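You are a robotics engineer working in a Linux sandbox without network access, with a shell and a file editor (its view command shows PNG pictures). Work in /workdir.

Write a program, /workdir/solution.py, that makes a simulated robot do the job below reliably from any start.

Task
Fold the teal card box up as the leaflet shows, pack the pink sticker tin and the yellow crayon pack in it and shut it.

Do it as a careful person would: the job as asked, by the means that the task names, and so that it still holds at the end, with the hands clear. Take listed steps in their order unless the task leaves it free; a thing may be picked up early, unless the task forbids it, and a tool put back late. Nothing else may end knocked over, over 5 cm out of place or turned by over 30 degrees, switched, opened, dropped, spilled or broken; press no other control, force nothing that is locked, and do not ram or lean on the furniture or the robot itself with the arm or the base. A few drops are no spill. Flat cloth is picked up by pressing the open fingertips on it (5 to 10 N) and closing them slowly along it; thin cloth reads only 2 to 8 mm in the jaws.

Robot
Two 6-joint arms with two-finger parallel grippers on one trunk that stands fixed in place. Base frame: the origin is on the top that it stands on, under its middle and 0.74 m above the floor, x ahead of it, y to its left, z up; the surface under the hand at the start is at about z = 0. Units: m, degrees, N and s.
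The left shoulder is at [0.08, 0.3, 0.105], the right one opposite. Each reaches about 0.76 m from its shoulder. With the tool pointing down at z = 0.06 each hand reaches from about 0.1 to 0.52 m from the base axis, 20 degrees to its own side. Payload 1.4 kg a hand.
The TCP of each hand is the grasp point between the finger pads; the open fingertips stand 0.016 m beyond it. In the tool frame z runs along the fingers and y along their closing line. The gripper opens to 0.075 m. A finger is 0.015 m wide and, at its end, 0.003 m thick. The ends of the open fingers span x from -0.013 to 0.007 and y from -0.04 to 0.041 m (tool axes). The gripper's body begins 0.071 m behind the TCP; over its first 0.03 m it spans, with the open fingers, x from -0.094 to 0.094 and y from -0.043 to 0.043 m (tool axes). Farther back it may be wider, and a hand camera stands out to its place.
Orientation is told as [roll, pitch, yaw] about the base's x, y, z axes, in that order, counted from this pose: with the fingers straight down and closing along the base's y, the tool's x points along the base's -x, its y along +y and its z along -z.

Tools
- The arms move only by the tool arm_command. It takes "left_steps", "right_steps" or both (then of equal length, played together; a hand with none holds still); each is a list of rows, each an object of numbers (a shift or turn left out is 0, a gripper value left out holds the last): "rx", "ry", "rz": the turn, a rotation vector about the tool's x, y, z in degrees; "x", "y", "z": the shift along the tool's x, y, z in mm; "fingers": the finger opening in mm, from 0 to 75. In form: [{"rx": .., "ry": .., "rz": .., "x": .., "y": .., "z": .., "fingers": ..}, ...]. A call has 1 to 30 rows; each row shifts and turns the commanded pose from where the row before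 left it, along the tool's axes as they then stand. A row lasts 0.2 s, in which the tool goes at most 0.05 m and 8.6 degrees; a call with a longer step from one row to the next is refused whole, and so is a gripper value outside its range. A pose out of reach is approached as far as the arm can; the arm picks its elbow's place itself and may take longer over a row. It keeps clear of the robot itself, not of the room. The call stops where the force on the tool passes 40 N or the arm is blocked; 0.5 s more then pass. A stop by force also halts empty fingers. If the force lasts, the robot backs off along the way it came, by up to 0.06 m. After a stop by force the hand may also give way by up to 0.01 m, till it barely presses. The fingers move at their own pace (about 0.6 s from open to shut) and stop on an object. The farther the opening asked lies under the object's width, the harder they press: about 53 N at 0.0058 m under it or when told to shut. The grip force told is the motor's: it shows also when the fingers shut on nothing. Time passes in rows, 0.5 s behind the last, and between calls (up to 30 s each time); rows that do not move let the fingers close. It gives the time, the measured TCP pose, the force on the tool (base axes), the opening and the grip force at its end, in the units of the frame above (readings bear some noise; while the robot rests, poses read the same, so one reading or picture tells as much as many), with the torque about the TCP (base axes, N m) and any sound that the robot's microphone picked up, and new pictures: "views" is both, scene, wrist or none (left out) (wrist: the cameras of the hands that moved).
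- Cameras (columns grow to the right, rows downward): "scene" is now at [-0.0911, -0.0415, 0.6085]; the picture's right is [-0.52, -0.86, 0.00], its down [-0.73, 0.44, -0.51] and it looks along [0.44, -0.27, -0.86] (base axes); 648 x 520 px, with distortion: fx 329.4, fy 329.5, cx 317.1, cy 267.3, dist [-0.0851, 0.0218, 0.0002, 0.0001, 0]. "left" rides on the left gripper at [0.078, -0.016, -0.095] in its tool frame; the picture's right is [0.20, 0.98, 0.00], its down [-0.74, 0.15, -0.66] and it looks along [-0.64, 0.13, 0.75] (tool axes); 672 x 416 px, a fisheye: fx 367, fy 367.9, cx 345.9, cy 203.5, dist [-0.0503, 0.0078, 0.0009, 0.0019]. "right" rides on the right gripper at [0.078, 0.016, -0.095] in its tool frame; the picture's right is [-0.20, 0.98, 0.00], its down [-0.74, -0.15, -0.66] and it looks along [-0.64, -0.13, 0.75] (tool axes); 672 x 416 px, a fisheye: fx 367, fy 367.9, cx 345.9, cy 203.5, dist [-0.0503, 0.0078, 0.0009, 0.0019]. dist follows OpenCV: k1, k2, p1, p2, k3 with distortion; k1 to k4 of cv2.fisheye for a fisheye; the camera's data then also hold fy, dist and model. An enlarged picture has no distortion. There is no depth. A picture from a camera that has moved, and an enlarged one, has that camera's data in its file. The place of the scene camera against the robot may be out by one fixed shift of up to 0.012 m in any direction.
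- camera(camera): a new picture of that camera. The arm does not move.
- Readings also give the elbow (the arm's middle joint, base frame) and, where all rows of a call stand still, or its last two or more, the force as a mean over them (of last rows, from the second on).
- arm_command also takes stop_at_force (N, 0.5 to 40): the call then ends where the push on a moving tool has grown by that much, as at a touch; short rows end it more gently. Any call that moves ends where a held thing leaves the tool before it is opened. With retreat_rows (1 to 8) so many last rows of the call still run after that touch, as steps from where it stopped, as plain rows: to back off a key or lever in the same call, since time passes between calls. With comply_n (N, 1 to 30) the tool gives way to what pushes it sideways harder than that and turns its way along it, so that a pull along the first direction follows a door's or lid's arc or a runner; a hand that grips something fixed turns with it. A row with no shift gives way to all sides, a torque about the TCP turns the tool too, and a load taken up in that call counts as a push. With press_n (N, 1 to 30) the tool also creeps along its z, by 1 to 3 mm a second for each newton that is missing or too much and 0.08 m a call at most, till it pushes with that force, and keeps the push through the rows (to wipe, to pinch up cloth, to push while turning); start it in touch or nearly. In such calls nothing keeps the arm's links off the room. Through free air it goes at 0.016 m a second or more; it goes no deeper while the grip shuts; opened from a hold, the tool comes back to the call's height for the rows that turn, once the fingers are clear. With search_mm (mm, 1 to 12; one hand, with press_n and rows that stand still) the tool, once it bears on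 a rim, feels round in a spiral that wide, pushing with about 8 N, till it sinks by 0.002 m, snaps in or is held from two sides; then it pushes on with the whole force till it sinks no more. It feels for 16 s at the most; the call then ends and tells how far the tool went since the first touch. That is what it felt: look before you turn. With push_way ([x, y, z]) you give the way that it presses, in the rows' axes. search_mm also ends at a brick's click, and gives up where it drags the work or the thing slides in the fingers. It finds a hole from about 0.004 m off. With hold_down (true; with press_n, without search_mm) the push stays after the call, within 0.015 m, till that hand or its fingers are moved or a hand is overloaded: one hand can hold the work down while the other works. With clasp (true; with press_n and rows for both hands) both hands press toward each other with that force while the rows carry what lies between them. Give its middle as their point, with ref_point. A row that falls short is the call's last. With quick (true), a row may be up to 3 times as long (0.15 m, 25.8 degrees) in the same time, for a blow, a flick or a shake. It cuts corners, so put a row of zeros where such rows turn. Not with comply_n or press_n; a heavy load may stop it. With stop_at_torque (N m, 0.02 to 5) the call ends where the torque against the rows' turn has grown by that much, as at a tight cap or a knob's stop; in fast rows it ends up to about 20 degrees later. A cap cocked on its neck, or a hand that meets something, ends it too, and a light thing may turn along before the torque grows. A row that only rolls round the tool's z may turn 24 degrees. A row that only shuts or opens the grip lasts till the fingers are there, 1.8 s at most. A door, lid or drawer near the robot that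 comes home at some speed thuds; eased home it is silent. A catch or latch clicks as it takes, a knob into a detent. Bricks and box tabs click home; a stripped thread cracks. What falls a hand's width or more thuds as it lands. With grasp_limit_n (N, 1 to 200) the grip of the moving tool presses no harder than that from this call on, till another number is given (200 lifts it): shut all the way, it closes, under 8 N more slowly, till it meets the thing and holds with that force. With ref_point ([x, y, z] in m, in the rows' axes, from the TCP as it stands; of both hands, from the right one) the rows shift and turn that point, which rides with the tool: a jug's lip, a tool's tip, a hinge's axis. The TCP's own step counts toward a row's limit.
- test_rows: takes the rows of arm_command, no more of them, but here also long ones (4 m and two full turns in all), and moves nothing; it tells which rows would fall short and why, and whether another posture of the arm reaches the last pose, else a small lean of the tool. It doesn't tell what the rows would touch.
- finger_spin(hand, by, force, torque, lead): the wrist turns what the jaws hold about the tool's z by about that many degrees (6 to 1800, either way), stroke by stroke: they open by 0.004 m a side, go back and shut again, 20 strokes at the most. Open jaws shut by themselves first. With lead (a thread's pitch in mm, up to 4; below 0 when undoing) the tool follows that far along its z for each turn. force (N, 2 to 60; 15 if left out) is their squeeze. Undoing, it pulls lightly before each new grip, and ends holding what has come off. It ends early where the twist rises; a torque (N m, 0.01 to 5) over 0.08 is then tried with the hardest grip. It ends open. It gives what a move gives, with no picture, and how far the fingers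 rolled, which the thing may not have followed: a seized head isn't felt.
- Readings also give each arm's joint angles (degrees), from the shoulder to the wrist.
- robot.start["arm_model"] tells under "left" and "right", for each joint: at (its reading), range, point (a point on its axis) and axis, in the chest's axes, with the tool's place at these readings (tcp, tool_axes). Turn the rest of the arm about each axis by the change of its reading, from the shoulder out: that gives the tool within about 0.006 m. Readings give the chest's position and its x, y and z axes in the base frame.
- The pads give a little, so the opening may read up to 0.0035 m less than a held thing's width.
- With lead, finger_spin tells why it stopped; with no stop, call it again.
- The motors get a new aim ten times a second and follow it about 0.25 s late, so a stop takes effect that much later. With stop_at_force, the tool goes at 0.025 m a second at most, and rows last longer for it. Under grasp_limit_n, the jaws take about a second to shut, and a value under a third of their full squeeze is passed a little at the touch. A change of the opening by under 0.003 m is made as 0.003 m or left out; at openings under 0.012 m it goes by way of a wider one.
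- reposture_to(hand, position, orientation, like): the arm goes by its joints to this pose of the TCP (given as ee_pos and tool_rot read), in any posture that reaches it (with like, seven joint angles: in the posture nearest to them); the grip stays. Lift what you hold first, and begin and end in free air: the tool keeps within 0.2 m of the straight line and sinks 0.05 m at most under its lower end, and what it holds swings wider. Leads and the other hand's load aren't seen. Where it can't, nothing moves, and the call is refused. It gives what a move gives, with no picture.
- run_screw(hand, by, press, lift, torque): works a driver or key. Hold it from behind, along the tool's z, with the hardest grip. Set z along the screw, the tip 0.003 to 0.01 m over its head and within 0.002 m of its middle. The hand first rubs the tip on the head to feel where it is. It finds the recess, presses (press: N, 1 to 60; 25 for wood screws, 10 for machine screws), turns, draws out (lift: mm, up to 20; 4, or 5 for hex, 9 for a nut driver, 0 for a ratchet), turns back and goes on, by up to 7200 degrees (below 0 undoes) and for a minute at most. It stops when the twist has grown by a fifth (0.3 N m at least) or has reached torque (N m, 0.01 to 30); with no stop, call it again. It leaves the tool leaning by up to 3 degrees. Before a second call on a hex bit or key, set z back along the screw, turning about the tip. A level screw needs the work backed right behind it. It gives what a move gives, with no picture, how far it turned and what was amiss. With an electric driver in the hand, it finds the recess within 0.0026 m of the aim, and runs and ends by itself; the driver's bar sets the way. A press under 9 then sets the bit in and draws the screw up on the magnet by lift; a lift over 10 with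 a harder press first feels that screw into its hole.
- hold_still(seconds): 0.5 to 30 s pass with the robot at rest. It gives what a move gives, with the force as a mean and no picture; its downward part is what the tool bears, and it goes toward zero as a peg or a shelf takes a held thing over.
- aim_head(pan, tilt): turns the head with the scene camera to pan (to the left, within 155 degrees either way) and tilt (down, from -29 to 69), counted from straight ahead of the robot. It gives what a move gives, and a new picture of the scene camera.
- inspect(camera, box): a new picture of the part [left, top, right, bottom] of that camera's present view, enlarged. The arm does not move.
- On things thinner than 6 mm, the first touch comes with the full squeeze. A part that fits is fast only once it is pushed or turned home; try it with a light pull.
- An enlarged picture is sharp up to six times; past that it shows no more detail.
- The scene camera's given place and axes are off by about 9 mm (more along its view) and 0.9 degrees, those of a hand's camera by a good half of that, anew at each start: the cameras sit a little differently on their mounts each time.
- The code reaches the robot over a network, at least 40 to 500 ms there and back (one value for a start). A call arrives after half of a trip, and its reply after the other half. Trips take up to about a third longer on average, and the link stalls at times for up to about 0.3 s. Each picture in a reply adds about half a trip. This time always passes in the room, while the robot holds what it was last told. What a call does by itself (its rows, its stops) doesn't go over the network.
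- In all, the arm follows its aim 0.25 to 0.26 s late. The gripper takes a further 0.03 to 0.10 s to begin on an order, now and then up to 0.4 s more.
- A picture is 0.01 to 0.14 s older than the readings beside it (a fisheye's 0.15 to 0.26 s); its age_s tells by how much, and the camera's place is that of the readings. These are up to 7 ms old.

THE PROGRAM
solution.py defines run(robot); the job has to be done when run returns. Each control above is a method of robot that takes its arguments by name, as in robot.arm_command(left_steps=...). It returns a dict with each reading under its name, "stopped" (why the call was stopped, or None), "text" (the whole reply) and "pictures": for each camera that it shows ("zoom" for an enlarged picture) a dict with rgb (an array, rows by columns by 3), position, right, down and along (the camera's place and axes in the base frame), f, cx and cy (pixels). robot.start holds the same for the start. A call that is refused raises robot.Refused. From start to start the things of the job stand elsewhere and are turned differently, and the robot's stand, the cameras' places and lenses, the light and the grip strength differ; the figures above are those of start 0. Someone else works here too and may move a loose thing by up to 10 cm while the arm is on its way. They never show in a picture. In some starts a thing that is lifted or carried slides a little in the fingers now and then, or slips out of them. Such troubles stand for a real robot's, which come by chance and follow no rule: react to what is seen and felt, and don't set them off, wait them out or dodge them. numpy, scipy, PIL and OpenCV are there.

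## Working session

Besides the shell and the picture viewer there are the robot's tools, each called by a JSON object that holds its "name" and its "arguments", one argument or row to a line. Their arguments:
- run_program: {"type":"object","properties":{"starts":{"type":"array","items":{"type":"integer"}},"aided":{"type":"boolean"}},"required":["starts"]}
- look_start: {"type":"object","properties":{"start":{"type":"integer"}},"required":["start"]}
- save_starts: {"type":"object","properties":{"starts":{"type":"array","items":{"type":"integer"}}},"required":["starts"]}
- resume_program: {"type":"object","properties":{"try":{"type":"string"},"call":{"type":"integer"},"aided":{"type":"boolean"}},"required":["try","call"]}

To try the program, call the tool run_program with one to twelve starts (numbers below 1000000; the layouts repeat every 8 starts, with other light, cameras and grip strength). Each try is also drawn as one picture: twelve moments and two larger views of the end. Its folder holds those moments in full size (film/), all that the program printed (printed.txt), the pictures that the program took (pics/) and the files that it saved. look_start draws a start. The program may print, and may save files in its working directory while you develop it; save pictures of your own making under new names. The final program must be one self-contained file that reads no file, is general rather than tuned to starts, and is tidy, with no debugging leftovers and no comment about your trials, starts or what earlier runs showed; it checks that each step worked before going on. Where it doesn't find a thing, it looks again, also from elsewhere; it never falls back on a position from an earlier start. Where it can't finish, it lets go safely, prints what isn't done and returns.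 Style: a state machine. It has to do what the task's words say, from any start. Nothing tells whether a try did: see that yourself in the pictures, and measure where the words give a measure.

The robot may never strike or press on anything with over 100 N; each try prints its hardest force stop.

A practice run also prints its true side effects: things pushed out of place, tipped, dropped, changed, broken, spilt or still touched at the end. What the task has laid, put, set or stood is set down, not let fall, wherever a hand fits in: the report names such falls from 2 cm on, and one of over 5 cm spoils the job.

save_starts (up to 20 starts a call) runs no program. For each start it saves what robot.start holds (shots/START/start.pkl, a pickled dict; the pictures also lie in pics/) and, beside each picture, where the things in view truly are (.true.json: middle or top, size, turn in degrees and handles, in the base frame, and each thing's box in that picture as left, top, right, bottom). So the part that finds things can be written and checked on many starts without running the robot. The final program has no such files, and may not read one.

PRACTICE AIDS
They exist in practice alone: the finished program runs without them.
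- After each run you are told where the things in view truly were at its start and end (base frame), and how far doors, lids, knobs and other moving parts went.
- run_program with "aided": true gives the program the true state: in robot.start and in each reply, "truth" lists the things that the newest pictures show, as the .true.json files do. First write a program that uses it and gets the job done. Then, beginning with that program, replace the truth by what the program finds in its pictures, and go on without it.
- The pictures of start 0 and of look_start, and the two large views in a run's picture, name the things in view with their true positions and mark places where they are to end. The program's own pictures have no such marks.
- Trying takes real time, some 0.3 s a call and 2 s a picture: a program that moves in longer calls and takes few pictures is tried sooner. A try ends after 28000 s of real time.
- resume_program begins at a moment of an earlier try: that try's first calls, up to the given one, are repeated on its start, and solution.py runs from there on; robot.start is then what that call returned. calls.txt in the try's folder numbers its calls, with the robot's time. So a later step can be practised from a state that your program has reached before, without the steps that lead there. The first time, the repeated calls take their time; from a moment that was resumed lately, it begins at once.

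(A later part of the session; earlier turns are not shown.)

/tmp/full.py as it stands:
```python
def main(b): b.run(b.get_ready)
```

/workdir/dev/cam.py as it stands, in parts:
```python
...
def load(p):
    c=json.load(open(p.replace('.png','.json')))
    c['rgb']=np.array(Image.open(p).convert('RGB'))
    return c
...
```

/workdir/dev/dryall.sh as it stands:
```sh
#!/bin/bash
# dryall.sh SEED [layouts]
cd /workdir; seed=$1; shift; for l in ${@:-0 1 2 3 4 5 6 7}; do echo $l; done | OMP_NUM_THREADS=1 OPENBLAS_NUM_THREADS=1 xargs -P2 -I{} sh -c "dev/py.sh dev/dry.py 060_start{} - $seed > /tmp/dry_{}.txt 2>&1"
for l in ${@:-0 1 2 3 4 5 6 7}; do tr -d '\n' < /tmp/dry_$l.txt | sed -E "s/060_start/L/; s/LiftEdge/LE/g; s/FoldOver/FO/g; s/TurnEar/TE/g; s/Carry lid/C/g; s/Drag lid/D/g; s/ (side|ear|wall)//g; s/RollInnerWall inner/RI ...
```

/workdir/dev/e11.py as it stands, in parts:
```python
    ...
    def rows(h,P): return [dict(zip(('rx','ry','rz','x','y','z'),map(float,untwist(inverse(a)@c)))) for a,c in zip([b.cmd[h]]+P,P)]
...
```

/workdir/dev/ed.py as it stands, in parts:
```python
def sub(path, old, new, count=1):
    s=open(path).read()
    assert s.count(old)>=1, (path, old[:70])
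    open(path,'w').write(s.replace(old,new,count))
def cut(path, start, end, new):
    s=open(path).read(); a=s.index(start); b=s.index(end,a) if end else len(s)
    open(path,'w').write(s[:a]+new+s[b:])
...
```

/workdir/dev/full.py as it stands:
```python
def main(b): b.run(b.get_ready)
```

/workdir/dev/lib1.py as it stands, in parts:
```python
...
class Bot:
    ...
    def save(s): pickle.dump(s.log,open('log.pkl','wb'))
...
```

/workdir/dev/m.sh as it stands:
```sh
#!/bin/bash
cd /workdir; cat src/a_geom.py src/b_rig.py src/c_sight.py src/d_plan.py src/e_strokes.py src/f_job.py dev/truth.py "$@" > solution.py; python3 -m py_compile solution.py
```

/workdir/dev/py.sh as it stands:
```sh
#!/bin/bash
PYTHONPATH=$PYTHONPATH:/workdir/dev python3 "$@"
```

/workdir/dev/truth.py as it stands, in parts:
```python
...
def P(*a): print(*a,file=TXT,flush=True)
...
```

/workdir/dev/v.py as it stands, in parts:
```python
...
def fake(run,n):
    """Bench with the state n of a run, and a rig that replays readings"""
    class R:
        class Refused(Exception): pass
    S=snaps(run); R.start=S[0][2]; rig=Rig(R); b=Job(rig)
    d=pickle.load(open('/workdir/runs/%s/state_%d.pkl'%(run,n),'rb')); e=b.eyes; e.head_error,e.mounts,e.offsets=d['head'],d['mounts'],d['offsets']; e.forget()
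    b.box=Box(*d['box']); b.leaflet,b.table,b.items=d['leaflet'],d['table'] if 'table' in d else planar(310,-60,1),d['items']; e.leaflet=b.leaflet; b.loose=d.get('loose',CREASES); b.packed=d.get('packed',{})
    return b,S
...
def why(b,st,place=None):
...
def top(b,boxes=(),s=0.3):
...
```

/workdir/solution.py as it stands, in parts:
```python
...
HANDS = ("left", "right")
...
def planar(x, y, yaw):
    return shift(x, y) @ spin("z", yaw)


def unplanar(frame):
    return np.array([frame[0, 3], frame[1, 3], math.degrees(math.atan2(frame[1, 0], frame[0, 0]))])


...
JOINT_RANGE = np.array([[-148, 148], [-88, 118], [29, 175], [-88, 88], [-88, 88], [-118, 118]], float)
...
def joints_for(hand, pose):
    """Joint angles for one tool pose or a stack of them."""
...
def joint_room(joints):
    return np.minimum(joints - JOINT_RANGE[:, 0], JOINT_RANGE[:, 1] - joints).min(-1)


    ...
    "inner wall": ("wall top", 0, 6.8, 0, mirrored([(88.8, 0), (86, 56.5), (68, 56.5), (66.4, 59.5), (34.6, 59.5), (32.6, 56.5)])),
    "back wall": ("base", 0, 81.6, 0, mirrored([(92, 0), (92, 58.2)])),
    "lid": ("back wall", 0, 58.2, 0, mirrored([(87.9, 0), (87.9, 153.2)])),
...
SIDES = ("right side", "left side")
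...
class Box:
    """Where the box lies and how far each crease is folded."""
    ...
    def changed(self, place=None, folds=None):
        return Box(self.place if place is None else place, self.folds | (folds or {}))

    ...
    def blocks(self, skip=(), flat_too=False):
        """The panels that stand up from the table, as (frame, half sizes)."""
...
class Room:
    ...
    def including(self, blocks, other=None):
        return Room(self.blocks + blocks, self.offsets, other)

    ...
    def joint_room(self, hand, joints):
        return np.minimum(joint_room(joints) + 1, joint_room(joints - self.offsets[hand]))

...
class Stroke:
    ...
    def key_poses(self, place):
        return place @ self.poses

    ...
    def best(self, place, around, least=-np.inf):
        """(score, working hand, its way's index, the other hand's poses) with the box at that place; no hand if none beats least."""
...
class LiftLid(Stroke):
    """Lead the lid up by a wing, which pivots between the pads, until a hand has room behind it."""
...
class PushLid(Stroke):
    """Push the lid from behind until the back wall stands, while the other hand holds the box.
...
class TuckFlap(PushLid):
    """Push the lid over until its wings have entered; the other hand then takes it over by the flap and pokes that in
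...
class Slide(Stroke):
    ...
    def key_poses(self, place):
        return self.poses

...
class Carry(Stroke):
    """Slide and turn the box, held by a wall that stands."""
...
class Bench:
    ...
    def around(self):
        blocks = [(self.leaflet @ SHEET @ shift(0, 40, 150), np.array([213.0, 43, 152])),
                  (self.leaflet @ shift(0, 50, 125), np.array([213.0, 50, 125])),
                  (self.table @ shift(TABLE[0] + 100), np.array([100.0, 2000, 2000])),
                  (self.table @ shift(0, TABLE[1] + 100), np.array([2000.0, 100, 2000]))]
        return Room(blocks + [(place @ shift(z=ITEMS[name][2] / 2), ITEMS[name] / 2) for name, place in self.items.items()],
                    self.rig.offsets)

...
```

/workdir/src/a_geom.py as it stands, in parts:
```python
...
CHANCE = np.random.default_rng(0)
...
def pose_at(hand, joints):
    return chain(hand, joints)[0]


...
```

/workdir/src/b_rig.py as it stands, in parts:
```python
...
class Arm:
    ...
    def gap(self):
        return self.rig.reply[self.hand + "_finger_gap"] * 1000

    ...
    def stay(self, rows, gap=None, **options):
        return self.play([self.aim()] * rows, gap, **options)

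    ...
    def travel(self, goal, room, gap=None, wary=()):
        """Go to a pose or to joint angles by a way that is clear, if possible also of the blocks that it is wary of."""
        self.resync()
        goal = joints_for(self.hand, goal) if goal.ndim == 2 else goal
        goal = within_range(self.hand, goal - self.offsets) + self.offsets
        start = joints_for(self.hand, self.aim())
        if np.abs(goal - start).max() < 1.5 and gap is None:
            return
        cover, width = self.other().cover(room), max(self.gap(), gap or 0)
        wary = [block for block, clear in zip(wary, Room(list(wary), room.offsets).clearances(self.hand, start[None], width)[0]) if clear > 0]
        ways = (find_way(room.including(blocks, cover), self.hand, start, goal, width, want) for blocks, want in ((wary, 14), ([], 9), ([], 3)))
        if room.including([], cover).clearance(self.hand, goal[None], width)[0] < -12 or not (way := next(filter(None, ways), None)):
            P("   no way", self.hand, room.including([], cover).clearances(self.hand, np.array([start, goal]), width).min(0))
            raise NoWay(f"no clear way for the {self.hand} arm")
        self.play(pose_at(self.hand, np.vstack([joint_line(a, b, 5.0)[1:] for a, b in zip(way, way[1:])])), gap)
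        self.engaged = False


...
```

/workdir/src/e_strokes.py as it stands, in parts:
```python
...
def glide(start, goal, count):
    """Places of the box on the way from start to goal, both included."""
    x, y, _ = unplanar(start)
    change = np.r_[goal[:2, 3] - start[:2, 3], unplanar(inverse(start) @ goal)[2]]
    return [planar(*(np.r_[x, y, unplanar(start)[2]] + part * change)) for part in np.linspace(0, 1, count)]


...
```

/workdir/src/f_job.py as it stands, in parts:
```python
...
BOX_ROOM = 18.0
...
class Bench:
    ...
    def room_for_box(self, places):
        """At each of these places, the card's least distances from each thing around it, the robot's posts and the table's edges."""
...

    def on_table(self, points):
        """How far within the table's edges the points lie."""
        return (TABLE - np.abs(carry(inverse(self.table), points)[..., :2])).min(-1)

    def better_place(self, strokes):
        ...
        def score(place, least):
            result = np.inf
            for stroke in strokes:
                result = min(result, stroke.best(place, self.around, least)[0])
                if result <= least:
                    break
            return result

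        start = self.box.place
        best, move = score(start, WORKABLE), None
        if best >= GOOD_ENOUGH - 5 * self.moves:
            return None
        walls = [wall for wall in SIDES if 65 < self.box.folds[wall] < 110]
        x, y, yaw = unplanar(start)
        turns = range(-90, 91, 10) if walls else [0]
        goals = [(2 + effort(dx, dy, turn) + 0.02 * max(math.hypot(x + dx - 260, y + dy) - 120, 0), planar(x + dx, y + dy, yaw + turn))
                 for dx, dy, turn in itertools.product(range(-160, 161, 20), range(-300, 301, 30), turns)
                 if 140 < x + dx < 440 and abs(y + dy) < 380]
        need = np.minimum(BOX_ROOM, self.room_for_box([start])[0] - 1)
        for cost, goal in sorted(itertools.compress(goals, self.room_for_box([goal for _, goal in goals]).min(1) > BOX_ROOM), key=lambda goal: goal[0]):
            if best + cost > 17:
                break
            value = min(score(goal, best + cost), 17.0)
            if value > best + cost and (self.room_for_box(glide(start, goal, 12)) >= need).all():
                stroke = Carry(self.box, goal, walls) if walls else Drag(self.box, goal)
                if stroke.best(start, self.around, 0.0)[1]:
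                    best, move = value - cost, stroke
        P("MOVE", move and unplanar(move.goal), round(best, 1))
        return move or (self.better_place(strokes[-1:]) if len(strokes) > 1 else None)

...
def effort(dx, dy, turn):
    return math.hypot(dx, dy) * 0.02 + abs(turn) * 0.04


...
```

```bash
cd /workdir && PYTHONPATH=dev python3 - <<'EOF'
from ed import *
sub(r,'''            P("   no way", self.hand''','''            if gap is not None and gap < self.gap() - 10:
                self.stay(3, gap)
                return self.travel(pose_at(self.hand, goal), room, None, wary)
            P("   no way", self.hand''')
sub(f,'''        need = np.minimum(BOX_ROOM, self.room_for_box([start])[0] - 1)
        for cost, goal in sorted(itertools.compress(goals, self.room_for_box([goal for _, goal in goals]).min(1) > BOX_ROOM), key=lambda goal: goal[0]):
            if best + cost > 17:
                break
            value = min(score(goal, best + cost), 17.0)
            if value > best + cost and (self.room_for_box(glide(start, goal, 12)) >= need).all():
''','''        goals = [(cost + 0.5 * max(BOX_ROOM - room, 0), goal)
                 for (cost, goal), room in zip(goals, self.room_for_box([goal for _, goal in goals]).min(1)) if room > 3]
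        for cost, goal in sorted(goals, key=lambda goal: goal[0]):
            if best + cost > 17:
                break
            value = min(score(goal, best + cost), 17.0)
            if value > best + cost and self.is_free(glide(start, goal, 12)):
''')
sub(f,'''    def on_table(self, points):''','''    def is_free(self, places):
        """Whether the box has its room on the way through these places, or at least what it has at the way's ends."""
        room = self.room_for_box(places)
        return (room >= np.minimum(BOX_ROOM, room[[0, -1]].min(0) - 1)).all()

    def on_table(self, points):''')
EOF
cat dev/ed.py; dev/m.sh dev/full.py; cat dev/dry.py; time dev/dryall.sh 2
```

```text
def sub(path, old, new, count=1):
    s=open(path).read()
    assert s.count(old)>=1, (path, old[:70])
    open(path,'w').write(s.replace(old,new,count))
def cut(path, start, end, new):
    s=open(path).read(); a=s.index(start); b=s.index(end,a) if end else len(s)
    open(path,'w').write(s[:a]+new+s[b:])
g,r,c,d,e,f=['/workdir/src/'+n+'.py' for n in 'a_geom b_rig c_sight d_plan e_strokes f_job'.split()]
# kinematic dry run of the whole state machine on a layout: dry.py RUN STATE [seed]
from v import *
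import solution as S, glob
run=sys.argv[1]; n=int(sys.argv[2]) if sys.argv[2]!='-' else min(int(f.split('_')[-1][:-4]) for f in glob.glob('/workdir/runs/%s/state_*.pkl'%run))
seed=int(sys.argv[3]) if len(sys.argv)>3 else 0; rng=np.random.default_rng(seed)
b,SN=fake(run,n); r0=[s for s in SN if s[2].get('call',0)<=n][-1][2]; scene=[s for s in SN if s[0]=='scene' and s[2].get('call',0)<=n][-1]
b.rig.reply=r0; b.eyes.whole=view_of(b,scene); b.rig.reply=dict(r0)
if not b.packed and b.loose==CREASES:
    T={}
    for s in SN[:8]: T.update(s[3])
    b.items={k:planar(T[k]['centre'][0]*1000,T[k]['centre'][1]*1000,T[k]['yaw']) for k in ITEMS}
del SN
OUT=[]
def PP(*a):
    s=' '.join(map(str,a))
    if s.startswith('--'): OUT.append(' '.join(s.split('(')[0].split('call')[0].split('[')[0].split()[1:]).replace('right','r').replace('left','l'))
    elif s.startswith('SLIDE'): OUT.append('=>%d,%d'%tuple(a[2][:2]+a[3][:2]))
    elif s.startswith('MOVE'):
        if a[1] is not None: OUT.append('->%d,%d,%d'%tuple(a[1]))
    elif 'HITCH' in s or 'WARN' in s or 'no way' in s: OUT.append('\n  !'+s+'\n')
S.P=PP; S.show=lambda *a,**k:None; S.compare=S.show; S.print=S.show
S.TRUTH.update({k:dict(centre=0,yaw=0) for k in ITEMS})
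def setpose(h,pose):
    r=b.rig.reply; r[h+'_ee_pos']=pose[:3,3]/1000; r[h+'_tool_rot']=Rotation.from_matrix(pose[:3,:3]@DOWN[:3,:3]).as_euler('xyz',degrees=True)
for arm in b.rig.arms.values(): arm.command=arm.reading()
def ask(control,**k):
    rig=b.rig
    if control=='arm_command':
        for h in HANDS:
            if h+'_steps' in k:
                arm=rig.arms[h]; pose=arm.reading(); J=[]
                for row in k[h+'_steps']:
                    pose=pose@twist(np.array([row[q] for q in ROW_KEYS])); J.append(joints_for(h,pose))
                    if 'fingers' in row: rig.reply[h+'_finger_gap']=row['fingers']/1000
                J=np.array(J); setpose(h,pose); o=arm.other(); room=b.around
                if 'press_n' in k: rig.clicks+=1
                cov=room.covers(h,J+arm.offsets,arm.gap()); rd=cov[:,1]
                w=dict(joint=joint_room(J).min(),arms=arms_apart(cov,room.covers(o.hand,o.joints(),o.gap())[0]).min()+5,
                       leaf=(Room(room.blocks[:4],None).distance(cov[:,0])-BALL_RADII).min()-3,mast=(np.hypot(rd[...,0]+MAST_LEAN*rd[...,2],rd[...,1])-MAST_ROOM-BALL_RADII).min()+4)
                for q,val in w.items():
                    if val<0: PP('WARN',h,q,round(val,1),'j%d'%(1+np.minimum(J-JOINT_RANGE[:,0],JOINT_RANGE[:,1]-J).min(0).argmin()) if q=='joint' else '',[f.name+':%d'%f.lineno for f in traceback.extract_stack() if f.filename.endswith('solution.py')][-3:-1])
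    return rig.reply
b.rig.ask=ask
def look(self):
    box=self.hoped or self.box
    if self.hoped and np.abs(self.hoped.place-self.box.place).max()>8: box=box.changed(box.place@planar(*rng.normal(0,[4,4,1.5])))
    self.box=box; self.park(); self.hoped,self.wary=None,[]
Bench.look=look; Bench.register=lambda *a,**k:None; Bench.locate=lambda s,name:s.items[name]
b.eyes.wrist=lambda arm:None; S.find_item=lambda v,name:(b.items[name],0); Pack.is_held=lambda s,a:True; LiftEdge.level=lambda *a:None
S.MOST_HITCHES=0
LASTW=[]; _work=Bench.work
def work(self,stroke,folds,then=()):
    LASTW[:]=[*then,stroke]; _work(self,stroke,folds,then)
Bench.work=work
t0=time.time(); b.run(getattr(b,sys.argv[4]) if len(sys.argv)>4 else b.make_room)
print(run,'%ds'%(time.time()-t0),'; '.join(OUT))
if 'HITCH' in ''.join(OUT) and LASTW:
    pickle.dump((run,n,b.box.place,b.box.folds,b.items,b.packed,b.loose,LASTW),open('/tmp/dead_%s.pkl'%run[-1],'wb'))
L0 23s LE r 20 r;FO r 13 r;->300,4,-23;C 18 r;LE l 20 r;FO l 17 l;TE r back 7 l;TE l back 18 l;LE inner 16 l;TE r front 16 r;TE l front 16 r;FO inner 9 r;->280,32,-14;C 20 l;RIW 11 r;->252,41,17;C 20 l;LE r w 15 l;FO r w 17 l;->250,13,-22;C 20 l;LE l w 15 l;FO l w 14 l;LE lid flap 18 l;FO lid flap 17 l;LiftLid 14 l;PushLid 7 l;Pack tin 7 r;Pack pack 9 r;TuckFlap 9 l;PressLid 20 l

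L1 51s =>303,-367;Slide pack 14 r;=>220,-245;Slide tin 7 l;=>460,-305;Slide tin 14 r;=>460,-365;Slide tin 14 r;LE r 20 l;FO r 15 l;LE l 18 l;FO l 6 r;->200,107,8;C 20 l;TE r back 17 l;->240,17,18;C 20 l;TE l back 17 l;LE inner 18 r;TE r front 16 r;TE l front 9 r;FO inner 7 r;->241,105,-2;C 20 l;RIW 8 r;->232,-36,9;C 18 l;LE r w 19 l;FO r w 16 l;->390,-124,59;C 20 r;LE l w 19 l;FO l w 14 r;LE lid flap 8 l;FO lid flap 12 l;LiftLid 6 r;PushLid 9 l;Pack tin 7 r;Pack pack 9 r;->366,-124,29;C 20 r;TuckFlap 10 l;PressLid 20 r

L2 75s =>249,-381;Slide pack 14 r;=>277,-287;Slide tin 13 r;=>279,-381;Slide pack 14 r;LE r 20 l;FO r 12 l;->253,32,50;C 20 l;LE l 20 l;FO l 18 r;TE r back 13 l;->255,32,39;C 20 l;TE l back 18 l;LE inner 19 r;->235,2,39;C 20 l;TE r front 16 r;TE l front 16 r;->203,91,1;C 20 l;FO inner 15 r;->221,184,11;C 20 l;RIW 10 r;->258,-82,21;C 18 l;LE r w 18 l;FO r w 17 l;->418,-55,71;C 18 r;LE l w 20 l;FO l w 16 r;->396,-85,41;C 20 r;LE lid flap 18 r;FO lid flap 15 l;->339,-57,52;C 20 r;LiftLid 12 r;->378,-86,52;C 20 r;PushLid 9 l;Pack tin 7 r;Pack pack 9 r;->313,-87,46;C 20 r;TuckFlap 10 l;PressLid 20 r

L3 64s =>270,-345;Slide pack 14 r;=>269,-228;Slide tin 9 l;=>509,-288;Slide tin 14 r;=>509,-348;Slide tin 14 r;LE r 20 l;FO r 13 l;->249,-7,43;C 20 l;LE l 20 l;FO l 18 r;TE r back 18 l;->271,-8,32;C 20 l;TE l back 7 l;LE inner 19 r;TE r front 8 r;TE l front 16 r;FO inner 7 r;RIW 6 r;->319,-37,34;C 20 r;LE r w 16 l;FO r w 17 l;->396,-125,34;C 20 r;LE l w 20 l;FO l w 14 r;LE lid flap 18 r;FO lid flap 17 l;->372,-93,74;C 20 r;LiftLid 12 r;->355,-96,54;C 20 r;PushLid 9 l;Pack tin 7 r;Pack pack 9 r;->313,-65,44;C 20 r;TuckFlap 10 l;PressLid 20 r

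L4 57s =>315,-350;Slide pack 14 r;=>441,-279;Slide tin 14 r;=>471,-369;Slide tin 14 r;LE r 20 l;FO r 14 l;->245,-6,47;C 20 l;LE l 20 l;FO l 18 r;TE r back 18 l;->247,-7,16;C 20 r;TE l back 18 l;LE inner 19 r;TE r front 16 r;TE l front 7 r;->207,112,6;C 18 l;FO inner 6 r;->216,178,8;C 20 l;RIW 11 r;->275,-88,29;C 18 l;LE r w 19 l;FO r w 16 l;->391,-176,48;C 20 r;LE l w 20 l;FO l w 17 r;LE lid flap 18 r;FO lid flap 17 l;->352,-119,49;C 20 r;LiftLid 12 r;PushLid 9 l;Pack tin 7 r;Pack pack 9 r;->311,-118,38;C 20 r;TuckFlap 8 l;PressLid 20 r

L5 17s =>72,-516;Slide tin 14 r;LE r 20 r;FO r 16 r;->232,42,32;C 16 r;LE l 18 l;FO l 14 r;TE r back 18 l;TE l back 10 l;LE inner 19 r;TE r front 12 r;TE l front 16 r;FO inner 7 r;RIW 6 r;->294,10,21;C 20 l;LE r w 10 l;FO r w 16 l;->222,13,-26;C 20 l;LE l w 15 l;FO l w 12 l;LE lid flap 18 l;FO lid flap 17 l;LiftLid 14 l;PushLid 7 l;Pack tin 7 r;Pack pack 9 r;TuckFlap 9 l;PressLid 20 l

L6 18s LE r 20 r;FO r 9 r;->288,151,-8;C 16 l;LE l 14 l;FO l 12 r;TE r back 16 l;TE l back 8 l;LE inner 19 l;TE r front 12 r;TE l front 16 r;FO inner 14 r;RIW 10 r;->269,59,21;C 20 l;LE r w 15 l;FO r w 17 l;->257,2,-16;C 20 l;LE l w 15 l;FO l w 10 l;LE lid flap 18 l;FO lid flap 17 l;LiftLid 14 l;PushLid 7 l;Pack tin 7 r;Pack pack 9 r;TuckFlap 9 l;PressLid 20 l

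L7 34s LE r 19 r;FO r 7 l;->270,-281,51;C 20 r;LE l 14 r;FO l 12 r;->272,-222,40;C 20 r;TE r back 12 l;->380,-373,42;=>395,-639;Slide tin 14 r;->380,-373,42;=>568,-575;Slide pack 9 r;->380,-373,42;C 20 r;TE l back 7 r;LE inner 18 r;->257,-222,43;C 20 r;TE r front 16 r;TE l front 16 r;FO inner 7 r;->193,-130,82;C 20 r;RIW 9 r;->296,-252,53;C 20 r;LE r w 19 r;FO r w 17 l;->414,-371,32;C 20 r;LE l w 15 r;FO l w 7 r;LE lid flap 18 r;FO lid flap 17 l;LiftLid -12 None;!HITCH raise_back_wall no hand can reach

real	3m6.921s
user	5m42.671s
sys	0m1.119s
```

```bash
cd /workdir && cat > /tmp/d7.py <<'EOF'
from v import *
import solution as S
run,n,place,folds,items,packed,loose,strokes=pickle.load(open('/tmp/dead_7.pkl','rb'))
b,_=fake(run,n); del _; b.box=Box(place,folds); b.items=items; b.packed=packed
x,y,yaw=unplanar(place); print('at',unplanar(place),[type(s).__name__ for s in strokes],'room',b.room_for_box([place])[0].round(),'items',[unplanar(p).round() for p in items.values()],'leaf',unplanar(b.leaflet).round())
walls=[w for w in SIDES if 65<folds[w]<110]; rows=[]
for gx,gy,t in itertools.product(range(200,441,20),range(-400,101,25),range(-20,111,10)):
    g=planar(gx,gy,t)
    r1=b.room_for_box([g]).min()
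    if r1<-5: continue
    sc=strokes[0].best(g,b.around,-12)[0]
    if sc>-12:
        rp=b.room_for_box(glide(place,g,12)).min(); c=Carry(b.box,g,walls).best(place,b.around,-12)[0]
        sp=PushLid(b.box.changed(folds={'back wall':19,'lid':22})).best(g,b.around,-12)[0]
        rows.append((gx,gy,t,sc,sp,r1,rp,c))
R=np.array(rows).reshape(-1,8); print(len(R)); print(R[np.argsort(-np.minimum(R[:,3],12)-0.5*np.minimum(R[:,5],14))][:30].round().astype(int))
EOF
time dev/py.sh /tmp/d7.py
```

```text
at [ 416.6 -374.3   33.6] ['LiftLid'] room [ 34. 133. 293. 577. 119. 127. 197. 397. 119. 220.] items [array([ 395., -639.,   10.]), array([ 568., -575.,   57.])] leaf [452. -27. -55.]
44
[[ 260 -150   90   10  -12    9    6   20]
 [ 300 -225   70    7  -12   15   15   20]
 [ 220 -100   60    7  -12   15  -26   20]
 [ 220  -75   30    7  -12   16   15   18]
 [ 220 -125   60    7  -12   20  -32   20]
 [ 200 -125   50    6  -12   15  -36   18]
 [ 200  -75   60    6  -12   13  -25   20]
 [ 200  -75   20    8  -12   10    1   16]
 [ 200 -150   50    6  -12   22  -29   18]
 [ 200 -100   60    6  -12   31  -38   20]
 [ 240 -125   70   10  -12    4  -29   20]
 [ 220 -150   50    7  -12    8  -34   18]
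 [ 220 -100   30    6  -12   10   10   20]
 [ 200  -75   80    5  -12    9  -27   20]
 [ 240  -75   40    7  -12    4    0   20]
 [ 200  -50   20    8  -12    2   -5    9]
 [ 200 -175   40    5  -12    7  -30   18]
 [ 260 -100   40    7  -12    2    1   20]
 [ 300 -200   60    6  -12    5    5   20]
 [ 220 -125   50    7   -5    2  -29   20]
 [ 240 -125   60    7  -12    1  -35   20]
 [ 200 -125   60    1  -12   36  -27   19]
 [ 220  -75   60    7  -12    1  -40   20]
 [ 240 -100   30    2  -12   12   12   20]
 [ 220  -75   80    9  -12   -3  -39   20]
 [ 240 -100   60    7  -12    0  -31   20]
 [ 200  -50   70    7  -12   -1  -30   20]
 [ 200  -50   90    8  -12   -3  -29   20]
 [ 280 -225   70    2  -12    9    9   20]
 [ 220  -75   70    7  -12   -3  -28   20]]
real	0m18.635s
user	0m26.318s
sys	0m0.272s
```

```bash
cd /workdir && cat dev/v.py | head -90
```

```text
import sys,os,pickle,time; sys.path.insert(0,'/workdir'); os.chdir('/tmp')
from solution import *
import solution
from PIL import Image
def snaps(run):
    out=[]
    if os.path.exists('/workdir/runs/%s/snaps.pkl'%run): L=pickle.load(open('/workdir/runs/%s/snaps.pkl'%run,'rb'))
    else:
        L=[]; f=open('/workdir/runs/%s/snaps2.pkl'%run,'rb')
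        while f.peek(1):
            pics,r,T=pickle.load(f); L.append(({c:p|dict(rgb=cv2.imdecode(p['rgb'],1)) for c,p in pics.items()},r,T))
    for pics,r,T in L:
        for c,p in pics.items(): out.append((c,p,r,T))
    return out
def tbox(T):
    TRUTH.clear(); TRUTH.update(T); return true_box()
class FakeRig: pass
def reading(r,h):
    pose=shift(*np.array(r[h+'_ee_pos'])*1000); pose[:3,:3]=Rotation.from_euler('xyz',r[h+'_tool_rot'],degrees=True).as_matrix()@DOWN[:3,:3]; return pose
def draw(view,rim,name=None):
    im=view.colours.clip(0,255).astype(np.uint8).copy()
    for p in view.card_border[0]: im[int(round(p[1])),int(round(p[0]))]=(255,255,0)
    for p,d in zip(rim.pixels,rim.distance): cv2.circle(im,tuple(int(round(v)) for v in p),1,(0,255,0) if d<2.5 else (255,0,0),-1)
    if name: Image.fromarray(im).save(name)
    return im
def sheet(ims,cols,name='/tmp/m0.png',scale=1):
    h=max(i.shape[0] for i in ims); w=max(i.shape[1] for i in ims); S=np.zeros((h*((len(ims)+cols-1)//cols),w*cols,3),np.uint8)
    for k,i in enumerate(ims): S[k//cols*h:k//cols*h+i.shape[0],k%cols*w:k%cols*w+i.shape[1]]=i
    Image.fromarray(cv2.resize(S,None,fx=scale,fy=scale,interpolation=cv2.INTER_AREA)).save(name)
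def plot(x,y,w=200,h=150):
    im=np.full((h,w,3),255,np.uint8); cv2.rectangle(im,(0,0),(w-1,h-1),(0,0,0)); x0,x1=min(x),max(x); m=np.median(y); y0,y1=m-2.5,m+2.5
    X=lambda a:int(10+(a-x0)/(x1-x0+1e-9)*(w-20)); Y=lambda b:int(h-10-(b-y0)/(y1-y0)*(h-20))
    cv2.line(im,(X(0),0),(X(0),h),(200,200,200))
    for a,b in zip(x,y): cv2.circle(im,(X(a),Y(b)),2,(200,0,0),-1)
    cv2.putText(im,'x %.1f..%.1f y %.1f+-2.5'%(x0,x1,m),(3,12),0,.38,(0,0,200)); return im
def fake(run,n):
    """Bench with the state n of a run, and a rig that replays readings"""
    class R:
        class Refused(Exception): pass
    S=snaps(run); R.start=S[0][2]; rig=Rig(R); b=Job(rig)
    d=pickle.load(open('/workdir/runs/%s/state_%d.pkl'%(run,n),'rb')); e=b.eyes; e.head_error,e.mounts,e.offsets=d['head'],d['mounts'],d['offsets']; e.forget()
    b.box=Box(*d['box']); b.leaflet,b.table,b.items=d['leaflet'],d['table'] if 'table' in d else planar(310,-60,1),d['items']; e.leaflet=b.leaflet; b.loose=d.get('loose',CREASES); b.packed=d.get('packed',{})
    return b,S
def view_of(b,snap):
    c,p,r,T=snap; b.rig.reply=r; e=b.eyes
    if c in HANDS:
        v=View(p); arm=b.rig.arms[c]; v.pose=arm.pose()@e.mounts[c]; return e.hide_arms(v,arm)
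    return e.from_head(p)
def why(b,st,place=None):
    place=b.box.place if place is None else place
    sc,h,se,holds=st.best(place,b.around,-200)
    i=se; se=st.settings[i]; box=st.box.changed(place)
    room=b.around.including(box.blocks(st.touched)); J=joints_for(h,st.key_poses(place)[i])
    print('score %.1f'%sc,h,se if np.ndim(se[0])<1 else '','cost %.1f'%st.costs[i],'clear',room.clearance(h,J,st.gap,True),'jroom',room.joint_room(h,J))
    W=room.covers(h,J,st.gap).astype(np.float32)
    print('  swept links',st.clear_of_swept(carry(inverse(place),W[None,:,0]),IS_LINK))
    for hold,p in zip(st.holds,holds):
        r2=b.around.including(st.in_the_way(hold,box)); j=joints_for(OTHER[h],p); k=np.abs(place@hold.poses-p).max((1,2)).argmin()
        print('  hold cost %.1f'%hold.costs[k],'clear',r2.clearance(OTHER[h],j,hold.gap,True),'apart',arms_apart(W[hold.span],r2.covers(OTHER[h],j,hold.gap)[0]))
    return J
def top(b,boxes=(),s=0.3):
    im=np.full((int(1000*s),int(1600*s),3),255,np.uint8); px=lambda p:np.c_[(800-np.asarray(p)[:,1])*s,(850-np.asarray(p)[:,0])*s].astype(np.int32)
    rect=lambda F,a,c:carry(F,[(-a,-c,0),(a,-c,0),(a,c,0),(-a,c,0)])
    cv2.fillPoly(im,[px(rect(b.table,*TABLE))],(235,225,205))
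    for F,h in b.around.blocks[:2]:
        cv2.polylines(im,[cv2.convexHull(px(carry(F,h*np.array(list(itertools.product((-1,1),repeat=3))))))],True,(90,90,90))
    for h in HANDS: cv2.fillPoly(im,[px(rect(shift(*FOOT[h]),*FOOT_PLATE[:2]))],(60,60,60))
    cv2.circle(im,tuple(int(v) for v in px([[0,0]])[0]),int(42*s),(60,60,60),-1)
    for c in b.box.corners().values(): cv2.fillPoly(im,[px(c)],(60,160,160)); cv2.polylines(im,[px(c)],True,(0,80,80))
    for o in boxes:
        for c in o.corners().values(): cv2.polylines(im,[px(c)],True,(200,0,0))
    for n,p in b.items.items(): cv2.fillPoly(im,[px(rect(p,*ITEMS[n][:2]/2))],(240,120,170) if 'pink' in n else (230,190,0))
    return im
def layout(l):
    import glob; run='060_start%d'%l; n=min(int(f.split('_')[-1][:-4]) for f in glob.glob('/workdir/runs/%s/state_*.pkl'%run)); b,SN=fake(run,n); T={}
    for s in SN[:8]: T.update(s[3])
    b.items={k:planar(T[k]['centre'][0]*1000,T[k]['centre'][1]*1000,T[k]['yaw']) for k in ITEMS}
    return b
```

```bash
cd /workdir && cat > /tmp/d7.py <<'EOF'
from v import *
import solution as S
run,n,place,folds,items,packed,loose,strokes=pickle.load(open('/tmp/dead_7.pkl','rb'))
b,_=fake(run,n); del _; b.box=Box(place,folds); b.items=items; b.packed=packed
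im=top(b,[b.box.changed(planar(300,-225,70)),b.box.changed(planar(220,-75,30))],0.55); Image.fromarray(im).save('/tmp/m0.png')
walls=[w for w in SIDES if 65<folds[w]<110]
bx=b.box
sts={'Lift':LiftLid(bx),'Push':PushLid(bx.changed(folds={'back wall':19,'lid':22})),'Tuck':TuckFlap(bx.changed(folds={'back wall':35,'lid':19}),0)}
for key,st in sts.items():
  rows=[]; b.box=st.box
  for gx,gy,t in itertools.product(range(200,461,20),range(-450,101,25),range(-20,131,10)):
    g=planar(gx,gy,t)
    r1=b.room_for_box([g]).min()
    if r1<3: continue
    sc=st.best(g,b.around,-12)[0]
    if sc>-12: rows.append((gx,gy,t,sc,r1))
  R=np.array(rows).reshape(-1,5); print(key,len(R)); print(R[np.argsort(-np.minimum(R[:,3],12)-0.5*np.minimum(R[:,4],14))][:14].round().astype(int).tolist())
EOF
time dev/py.sh /tmp/d7.py
```

```text
Lift 23
[[260, -150, 90, 10, 9], [300, -225, 70, 7, 15], [220, -100, 60, 7, 15], [220, -75, 30, 7, 16], [220, -125, 60, 7, 20], [200, -125, 50, 6, 15], [200, -75, 60, 6, 13], [200, -75, 20, 8, 10], [200, -150, 50, 6, 22], [200, -100, 60, 6, 31], [240, -125, 70, 10, 4], [220, -150, 50, 7, 8], [220, -100, 30, 6, 10], [200, -75, 80, 5, 9]]
Push 383
[[240, -350, 10, 12, 29], [360, -325, 40, 12, 54], [280, -350, 10, 12, 69], [380, -300, 40, 12, 23], [220, -375, 0, 11, 21], [240, -275, 10, 11, 42], [340, -275, 40, 11, 37], [320, -325, 20, 11, 59], [300, -300, 20, 11, 61], [340, -250, 40, 11, 23], [300, -325, 20, 11, 75], [360, -325, 30, 11, 47], [280, -275, 20, 11, 63], [220, -250, 10, 11, 27]]
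Tuck 230
[[280, -200, 20, 10, 30], [260, -150, 30, 10, 30], [300, -200, 20, 9, 15], [280, -175, 30, 9, 28], [260, -200, 20, 9, 45], [300, -225, 20, 9, 28], [320, -250, 10, 8, 14], [300, -225, 10, 8, 16], [280, -250, 10, 8, 44], [280, -175, 20, 8, 17], [300, -250, 10, 8, 29], [280, -225, 10, 8, 31], [280, -275, 10, 8, 57], [300, -200, 30, 8, 26]]
real	0m52.147s
user	1m26.354s
sys	0m0.080s
```

View /tmp/m0.png

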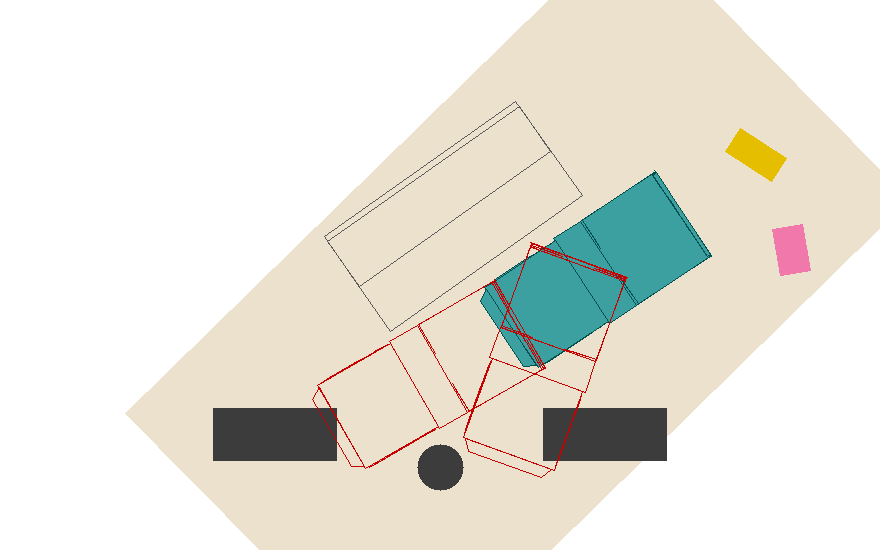

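```bash
cd /workdir && cat > /tmp/d7.py <<'EOF'
from v import *
import solution as S
run,n,place,folds,items,packed,loose,strokes=pickle.load(open('/tmp/dead_7.pkl','rb'))
b,_=fake(run,n); del _; b.box=Box(place,folds); b.items=items; b.packed=packed
st=LiftLid(b.box)
for p in [(300,-250,30),(280,-200,20),(320,-325,20),(340,-275,40),(260,-150,30),(300,-260,55)]:
    print(p); 
    try: J=why(b,st,planar(*p))
    except Exception as e: print('  none',e)
EOF
time dev/py.sh /tmp/d7.py
```

```text
(300, -250, 30)
score -113.9 right (-1, 70, 30, 16, 1) cost 13.1 clear [14.4 36.  40.3 49.  22.5 21.4] jroom [32.1 27.6 22.6 16.4  5.6 18.7]
  swept links [65.9]
  hold cost 2.0 clear [-12.8] apart [-1.6 -7.  -6.6 -2.2 -7.1 -4.2]
(280, -200, 20)
score -140.1 right (-1, 105, 40, 16, 1) cost 5.2 clear [23.5 24.6 32.6 54.9 40.1 21.3] jroom [29.4 31.2 32.  31.3 27.1 38.9]
  swept links [94.3]
  hold cost 2.0 clear [-15.8] apart [-20.2 -18.8 -19.1  -1.7   4.1   3.7]
(320, -325, 20)
  none list indices must be integers or slices, not NoneType
(340, -275, 40)
  none list indices must be integers or slices, not NoneType
(260, -150, 30)
score -145.2 right (-1, 85, 40, 16, 1) cost 12.9 clear [-20.1 -20.1  -9.9  37.6  33.6  20.8] jroom [29.7 32.6 34.5 34.9 32.3 35.7]
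  swept links [84.2]
  hold cost 0.0 clear [21.3] apart [-5.7 -8.8  6.4 15.1 18.9 15.7]
(300, -260, 55)
  none list indices must be integers or slices, not NoneType
real	0m0.578s
user	0m0.765s
sys	0m0.072s
```

```bash
cd /workdir && cat > /tmp/d7.py <<'EOF'
from v import *
import solution as S
run,n,place,folds,items,packed,loose,strokes=pickle.load(open('/tmp/dead_7.pkl','rb'))
b,_=fake(run,n); del _; b.box=Box(place,folds); b.items=items; b.packed=packed
st=LiftLid(b.box)
for p in [(300,-250,30),(280,-200,20),(260,-150,30),(240,-120,20),(300,-260,55)]:
    pl=planar(*p); print(p)
    for h in HANDS:
        J=joints_for(h,st.key_poses(pl)); room=b.around.including(b.box.changed(pl).blocks(st.touched))
        jr=room.joint_room(h,J).min(1); k=jr.argmax()
        m=np.minimum(J-JOINT_RANGE[:,0],JOINT_RANGE[:,1]-J)
        print('  ',h,'best jroom %.1f'%jr[k],st.settings[k],'limit j',m[k].min(0).argmin()+1,'at',m[k].min(1).argmin(),J[k][[0,4]].round().tolist(),(jr>0).sum())
EOF
time dev/py.sh /tmp/d7.py
```

```text
(300, -250, 30)
   left best jroom -16.0 (1, 70, 0, 8, -1) limit j 4 at 3 [[-57.0, 38.0, 73.0, 69.0, 0.0, 3.0], [-55.0, 63.0, 14.0, 104.0, -8.0, 5.0]] 0
   right best jroom 9.5 (1, 70, 10, 0, -1) limit j 4 at 4 [[45.0, 16.0, 105.0, 59.0, 0.0, 105.0], [20.0, 12.0, 90.0, 79.0, 10.0, 79.0]] 16
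(280, -200, 20)
   left best jroom -18.5 (-1, 85, 0, 0, -1) limit j 4 at 4 [[-78.0, 23.0, 95.0, 62.0, 0.0, -8.0], [-76.0, 59.0, 14.0, 107.0, 0.0, -6.0]] 0
   right best jroom 30.3 (-1, 70, 40, 16, 1) limit j 4 at 4 [[81.0, 12.0, 111.0, 58.0, 0.0, -29.0], [40.0, -47.0, 136.0, 59.0, 29.0, -56.0]] 11
(260, -150, 30)
   left best jroom -10.1 (1, 70, 0, 8, -1) limit j 4 at 4 [[-54.0, 14.0, 107.0, 59.0, 0.0, 6.0], [-52.0, 47.0, 35.0, 99.0, -8.0, 8.0]] 0
   right best jroom 30.5 (-1, 70, 40, 16, 1) limit j 4 at 0 [[91.0, 14.0, 107.0, 58.0, 0.0, -29.0], [53.0, -45.0, 135.0, 55.0, 27.0, -52.0]] 11
(240, -120, 20)
   left best jroom -2.5 (-1, 70, 0, 8, -1) limit j 4 at 4 [[-82.0, 8.0, 114.0, 57.0, 0.0, -12.0], [-82.0, 36.0, 54.0, 91.0, 8.0, -12.0]] 0
   right best jroom 25.4 (-1, 70, 40, 16, 1) limit j 4 at 0 [[89.0, 28.0, 89.0, 64.0, 0.0, -21.0], [73.0, -38.0, 135.0, 41.0, 9.0, -28.0]] 11
(300, -260, 55)
   left best jroom -15.6 (-1, 105, 0, 0, -1) limit j 4 at 3 [[-87.0, 70.0, 14.0, 96.0, 0.0, -52.0], [-77.0, 63.0, 14.0, 104.0, 0.0, -42.0]] 0
   right best jroom 7.1 (1, 85, 0, 0, -1) limit j 4 at 4 [[57.0, 0.0, 123.0, 57.0, 0.0, 92.0], [30.0, 3.0, 95.0, 82.0, 0.0, 65.0]] 14
real	0m0.449s
user	0m0.621s
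sys	0m0.064s
```

```bash
cd /workdir && PYTHONPATH=dev python3 - <<'EOF'
from ed import *
cut(f,'''        turns = range(-90, 91, 10) if walls else [0]''','''        goals = [(cost + 0.5''','''        grid = np.array(list(itertools.product(range(150, 431, 20), range(-360, 361, 30), yaw + np.arange(-90, 91, 10) if walls else [yaw])))
        grid += CHANCE.uniform(-1, 1, 3) * [10, 15, 5 * bool(walls)]
        goals = [(2 + effort(u - x, v - y, turn - yaw) + 0.02 * max(math.hypot(u - 260, v) - 120, 0), planar(u, v, turn))
                 for u, v, turn in grid if abs(v - y) < 320]
''')
EOF
dev/m.sh dev/full.py; sed -i 's/^S.MOST_HITCHES=0/S.MOST_HITCHES=2; S.CHANCE=np.random.default_rng(seed)/' dev/dry.py; time dev/dryall.sh 2 7 4; time dev/dryall.sh 3 7 0;  dev/dryall.sh 4 7 5
```

```text
L7 41s LE r 19 r;FO r 7 l;->276,-269,55;C 20 r;LE l 16 r;FO l 12 r;->278,-258,35;C 20 r;TE r back 13 r;->245,-159,41;C 20 r;TE l back -0 l;!left mast -5 move:474;!left mast -5 stay:477;!left mast -18 turn_in:1557;LE inner 19 r;TE r front 9 r;TE l front 16 r;->161,-133,45;C 20 r;FO inner 12 r;->178,-115,81;C 20 l;RIW 9 r;->286,-237,46;C 20 r;LE r w 20 r;FO r w 17 l;->342,-223,41;C 20 r;LE l w 15 l;FO l w 2 r;->360,-268,36;C 20 r;LE lid flap 18 r;FO lid flap 16 l;->224,-80,28;C 18 r;LiftLid 7 l;->315,-212,28;C 20 r;PushLid 11 l;Pack tin 7 r;Pack pack 9 r;TuckFlap 6 l;PressLid 20 r

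L4 46s =>315,-350;Slide pack 14 r;=>441,-279;Slide tin 14 r;=>471,-369;Slide tin 14 r;LE r 20 l;FO r 14 l;->248,-21,40;C 20 l;LE l 20 l;FO l 18 r;TE r back 18 l;->259,-18,24;C 20 r;TE l back 13 l;LE inner 19 r;TE r front 16 r;TE l front 16 r;->186,153,0;C 20 l;FO inner 14 r;->213,160,7;C 20 l;RIW 11 r;->241,-86,18;C 18 l;LE r w 17 l;FO r w 17 l;->147,-166,-34;C 18 l;LE l w 20 r;FO l w 15 l;LE lid flap 18 l;FO lid flap 11 l;LiftLid 10 l;->154,-65,-39;C 18 r;PushLid 9 l;Pack tin 7 r;Pack pack 9 r;TuckFlap 6 l;!left leaf -4 travel:517;!left leaf -4 move:474;PressLid 20 r

L7 74s LE r 19 r;FO r 7 l;->269,-273,56;C 20 r;LE l 18 r;FO l 12 r;TE r back 7 r;->329,-362,67;=>365,-609;Slide tin 14 r;->344,-367,60;=>568,-515;Slide pack 12 r;->353,-372,58;=>395,-639;Slide tin 14 r;->330,-371,62;C 20 r;->391,-322,57;C 18 r;TE l back 11 r;LE inner 8 r;->258,-236,36;C 19 r;TE r front 16 r;TE l front 16 r;->159,-119,46;C 20 r;FO inner 11 r;->175,-104,84;C 20 l;RIW 9 r;->277,-239,45;C 20 r;LE r w 19 r;FO r w 17 l;->433,-359,39;C 20 r;LE l w 15 r;FO l w 7 r;LE lid flap 18 r;FO lid flap 17 l;->231,-100,29;C 20 r;LiftLid 6 l;->198,-145,4;C 20 r;PushLid 5 l;=>395,-609;Slide tin 14 r;Pack tin 7 r;! no way right 124 137 294 496 112 22 -6 49 46 -4 59 -8 -6 -2 90 106 58 86 81 63. 84 36 147;!HITCH pack no clear way for the right arm;Pack tin 4 r;! no way right 124 137 294 496 112 22 -6 49 46 -4 59 -8 -6 -2 90 106 58 86 81 63. 84 36 147;!HITCH pack no clear way for the right arm;Pack tin 4 r;! no way right 141 170 329 501 115 24 -4 44 49 -2 63 -6 -4 0 94 110. 66. 113 130 63. 76 121 223;!HITCH pack no clear way for the right arm

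L0 27s LE r 20 r;FO r 13 r;->272,30,-33;C 18 r;LE l 20 r;FO l 17 l;TE r back 13 l;TE l back 18 l;LE inner 19 l;TE r front 16 r;TE l front 16 r;FO inner 6 r;->237,48,-35;C 20 l;RIW 10 r;->256,-13,14;C 20 l;LE r w 20 l;FO r w 16 l;->262,-21,-21;C 20 l;LE l w 14 l;FO l w 14 l;LE lid flap 18 l;FO lid flap 17 l;LiftLid 14 l;PushLid 7 l;Pack tin 7 r;Pack pack 9 r;TuckFlap 9 l;PressLid 20 l

L7 64s LE r 19 r;FO r 7 l;->286,-284,50;C 20 r;LE l 18 r;FO l 12 r;TE r back 9 r;->393,-372,58;=>335,-579;Slide tin 14 r;->393,-358,51;=>215,-459;Slide tin 14 r;->385,-360,59;=>335,-579;Slide tin 14 r;->378,-354,50;=>215,-459;Slide tin 14 r;->380,-340,50;=>358,-605;Slide pack 14 r;->401,-363,55;C 20 r;TE l back 13 r;->391,-339,51;C 20 r;LE inner 19 r;->294,-258,37;C 20 r;TE r front 12 r;TE l front 15 r;FO inner 6 r;->176,-131,87;C 20 r;RIW 9 r;->290,-261,50;C 20 r;LE r w 19 r;FO r w 17 l;->404,-350,32;C 20 r;LE l w 15 r;FO l w 6 r;LE lid flap 18 r;FO lid flap 17 l;->303,-219,71;C 20 r;LiftLid 7 l;->306,-225,31;C 20 r;PushLid 10 l;Pack tin 7 r;Pack pack 9 r;->293,-193,26;C 20 r;TuckFlap 8 l;PressLid 20 r

L5 31s =>72,-516;Slide tin 14 r;LE r 20 r;FO r 16 r;->220,36,37;C 16 r;LE l 14 l;FO l 14 r;TE r back 12 l;->240,-3,13;C 20 l;TE l back 18 l;LE inner 19 r;TE r front 16 r;->238,3,22;C 20 l;TE l front 5 r;FO inner 7 r;->276,62,-12;C 20 l;RIW 11 r;->284,-16,13;C 20 l;LE r w 20 l;FO r w 14 l;->217,14,-31;C 20 r;LE l w 15 l;FO l w 14 l;LE lid flap 18 l;FO lid flap 17 l;LiftLid 14 l;PushLid 7 l;Pack tin 7 r;Pack pack 9 r;TuckFlap 10 l;PressLid 20 l

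real	0m47.067s
user	1m28.638s
sys	0m0.255s

real	1m15.023s
user	1m42.014s
sys	0m0.517s
```

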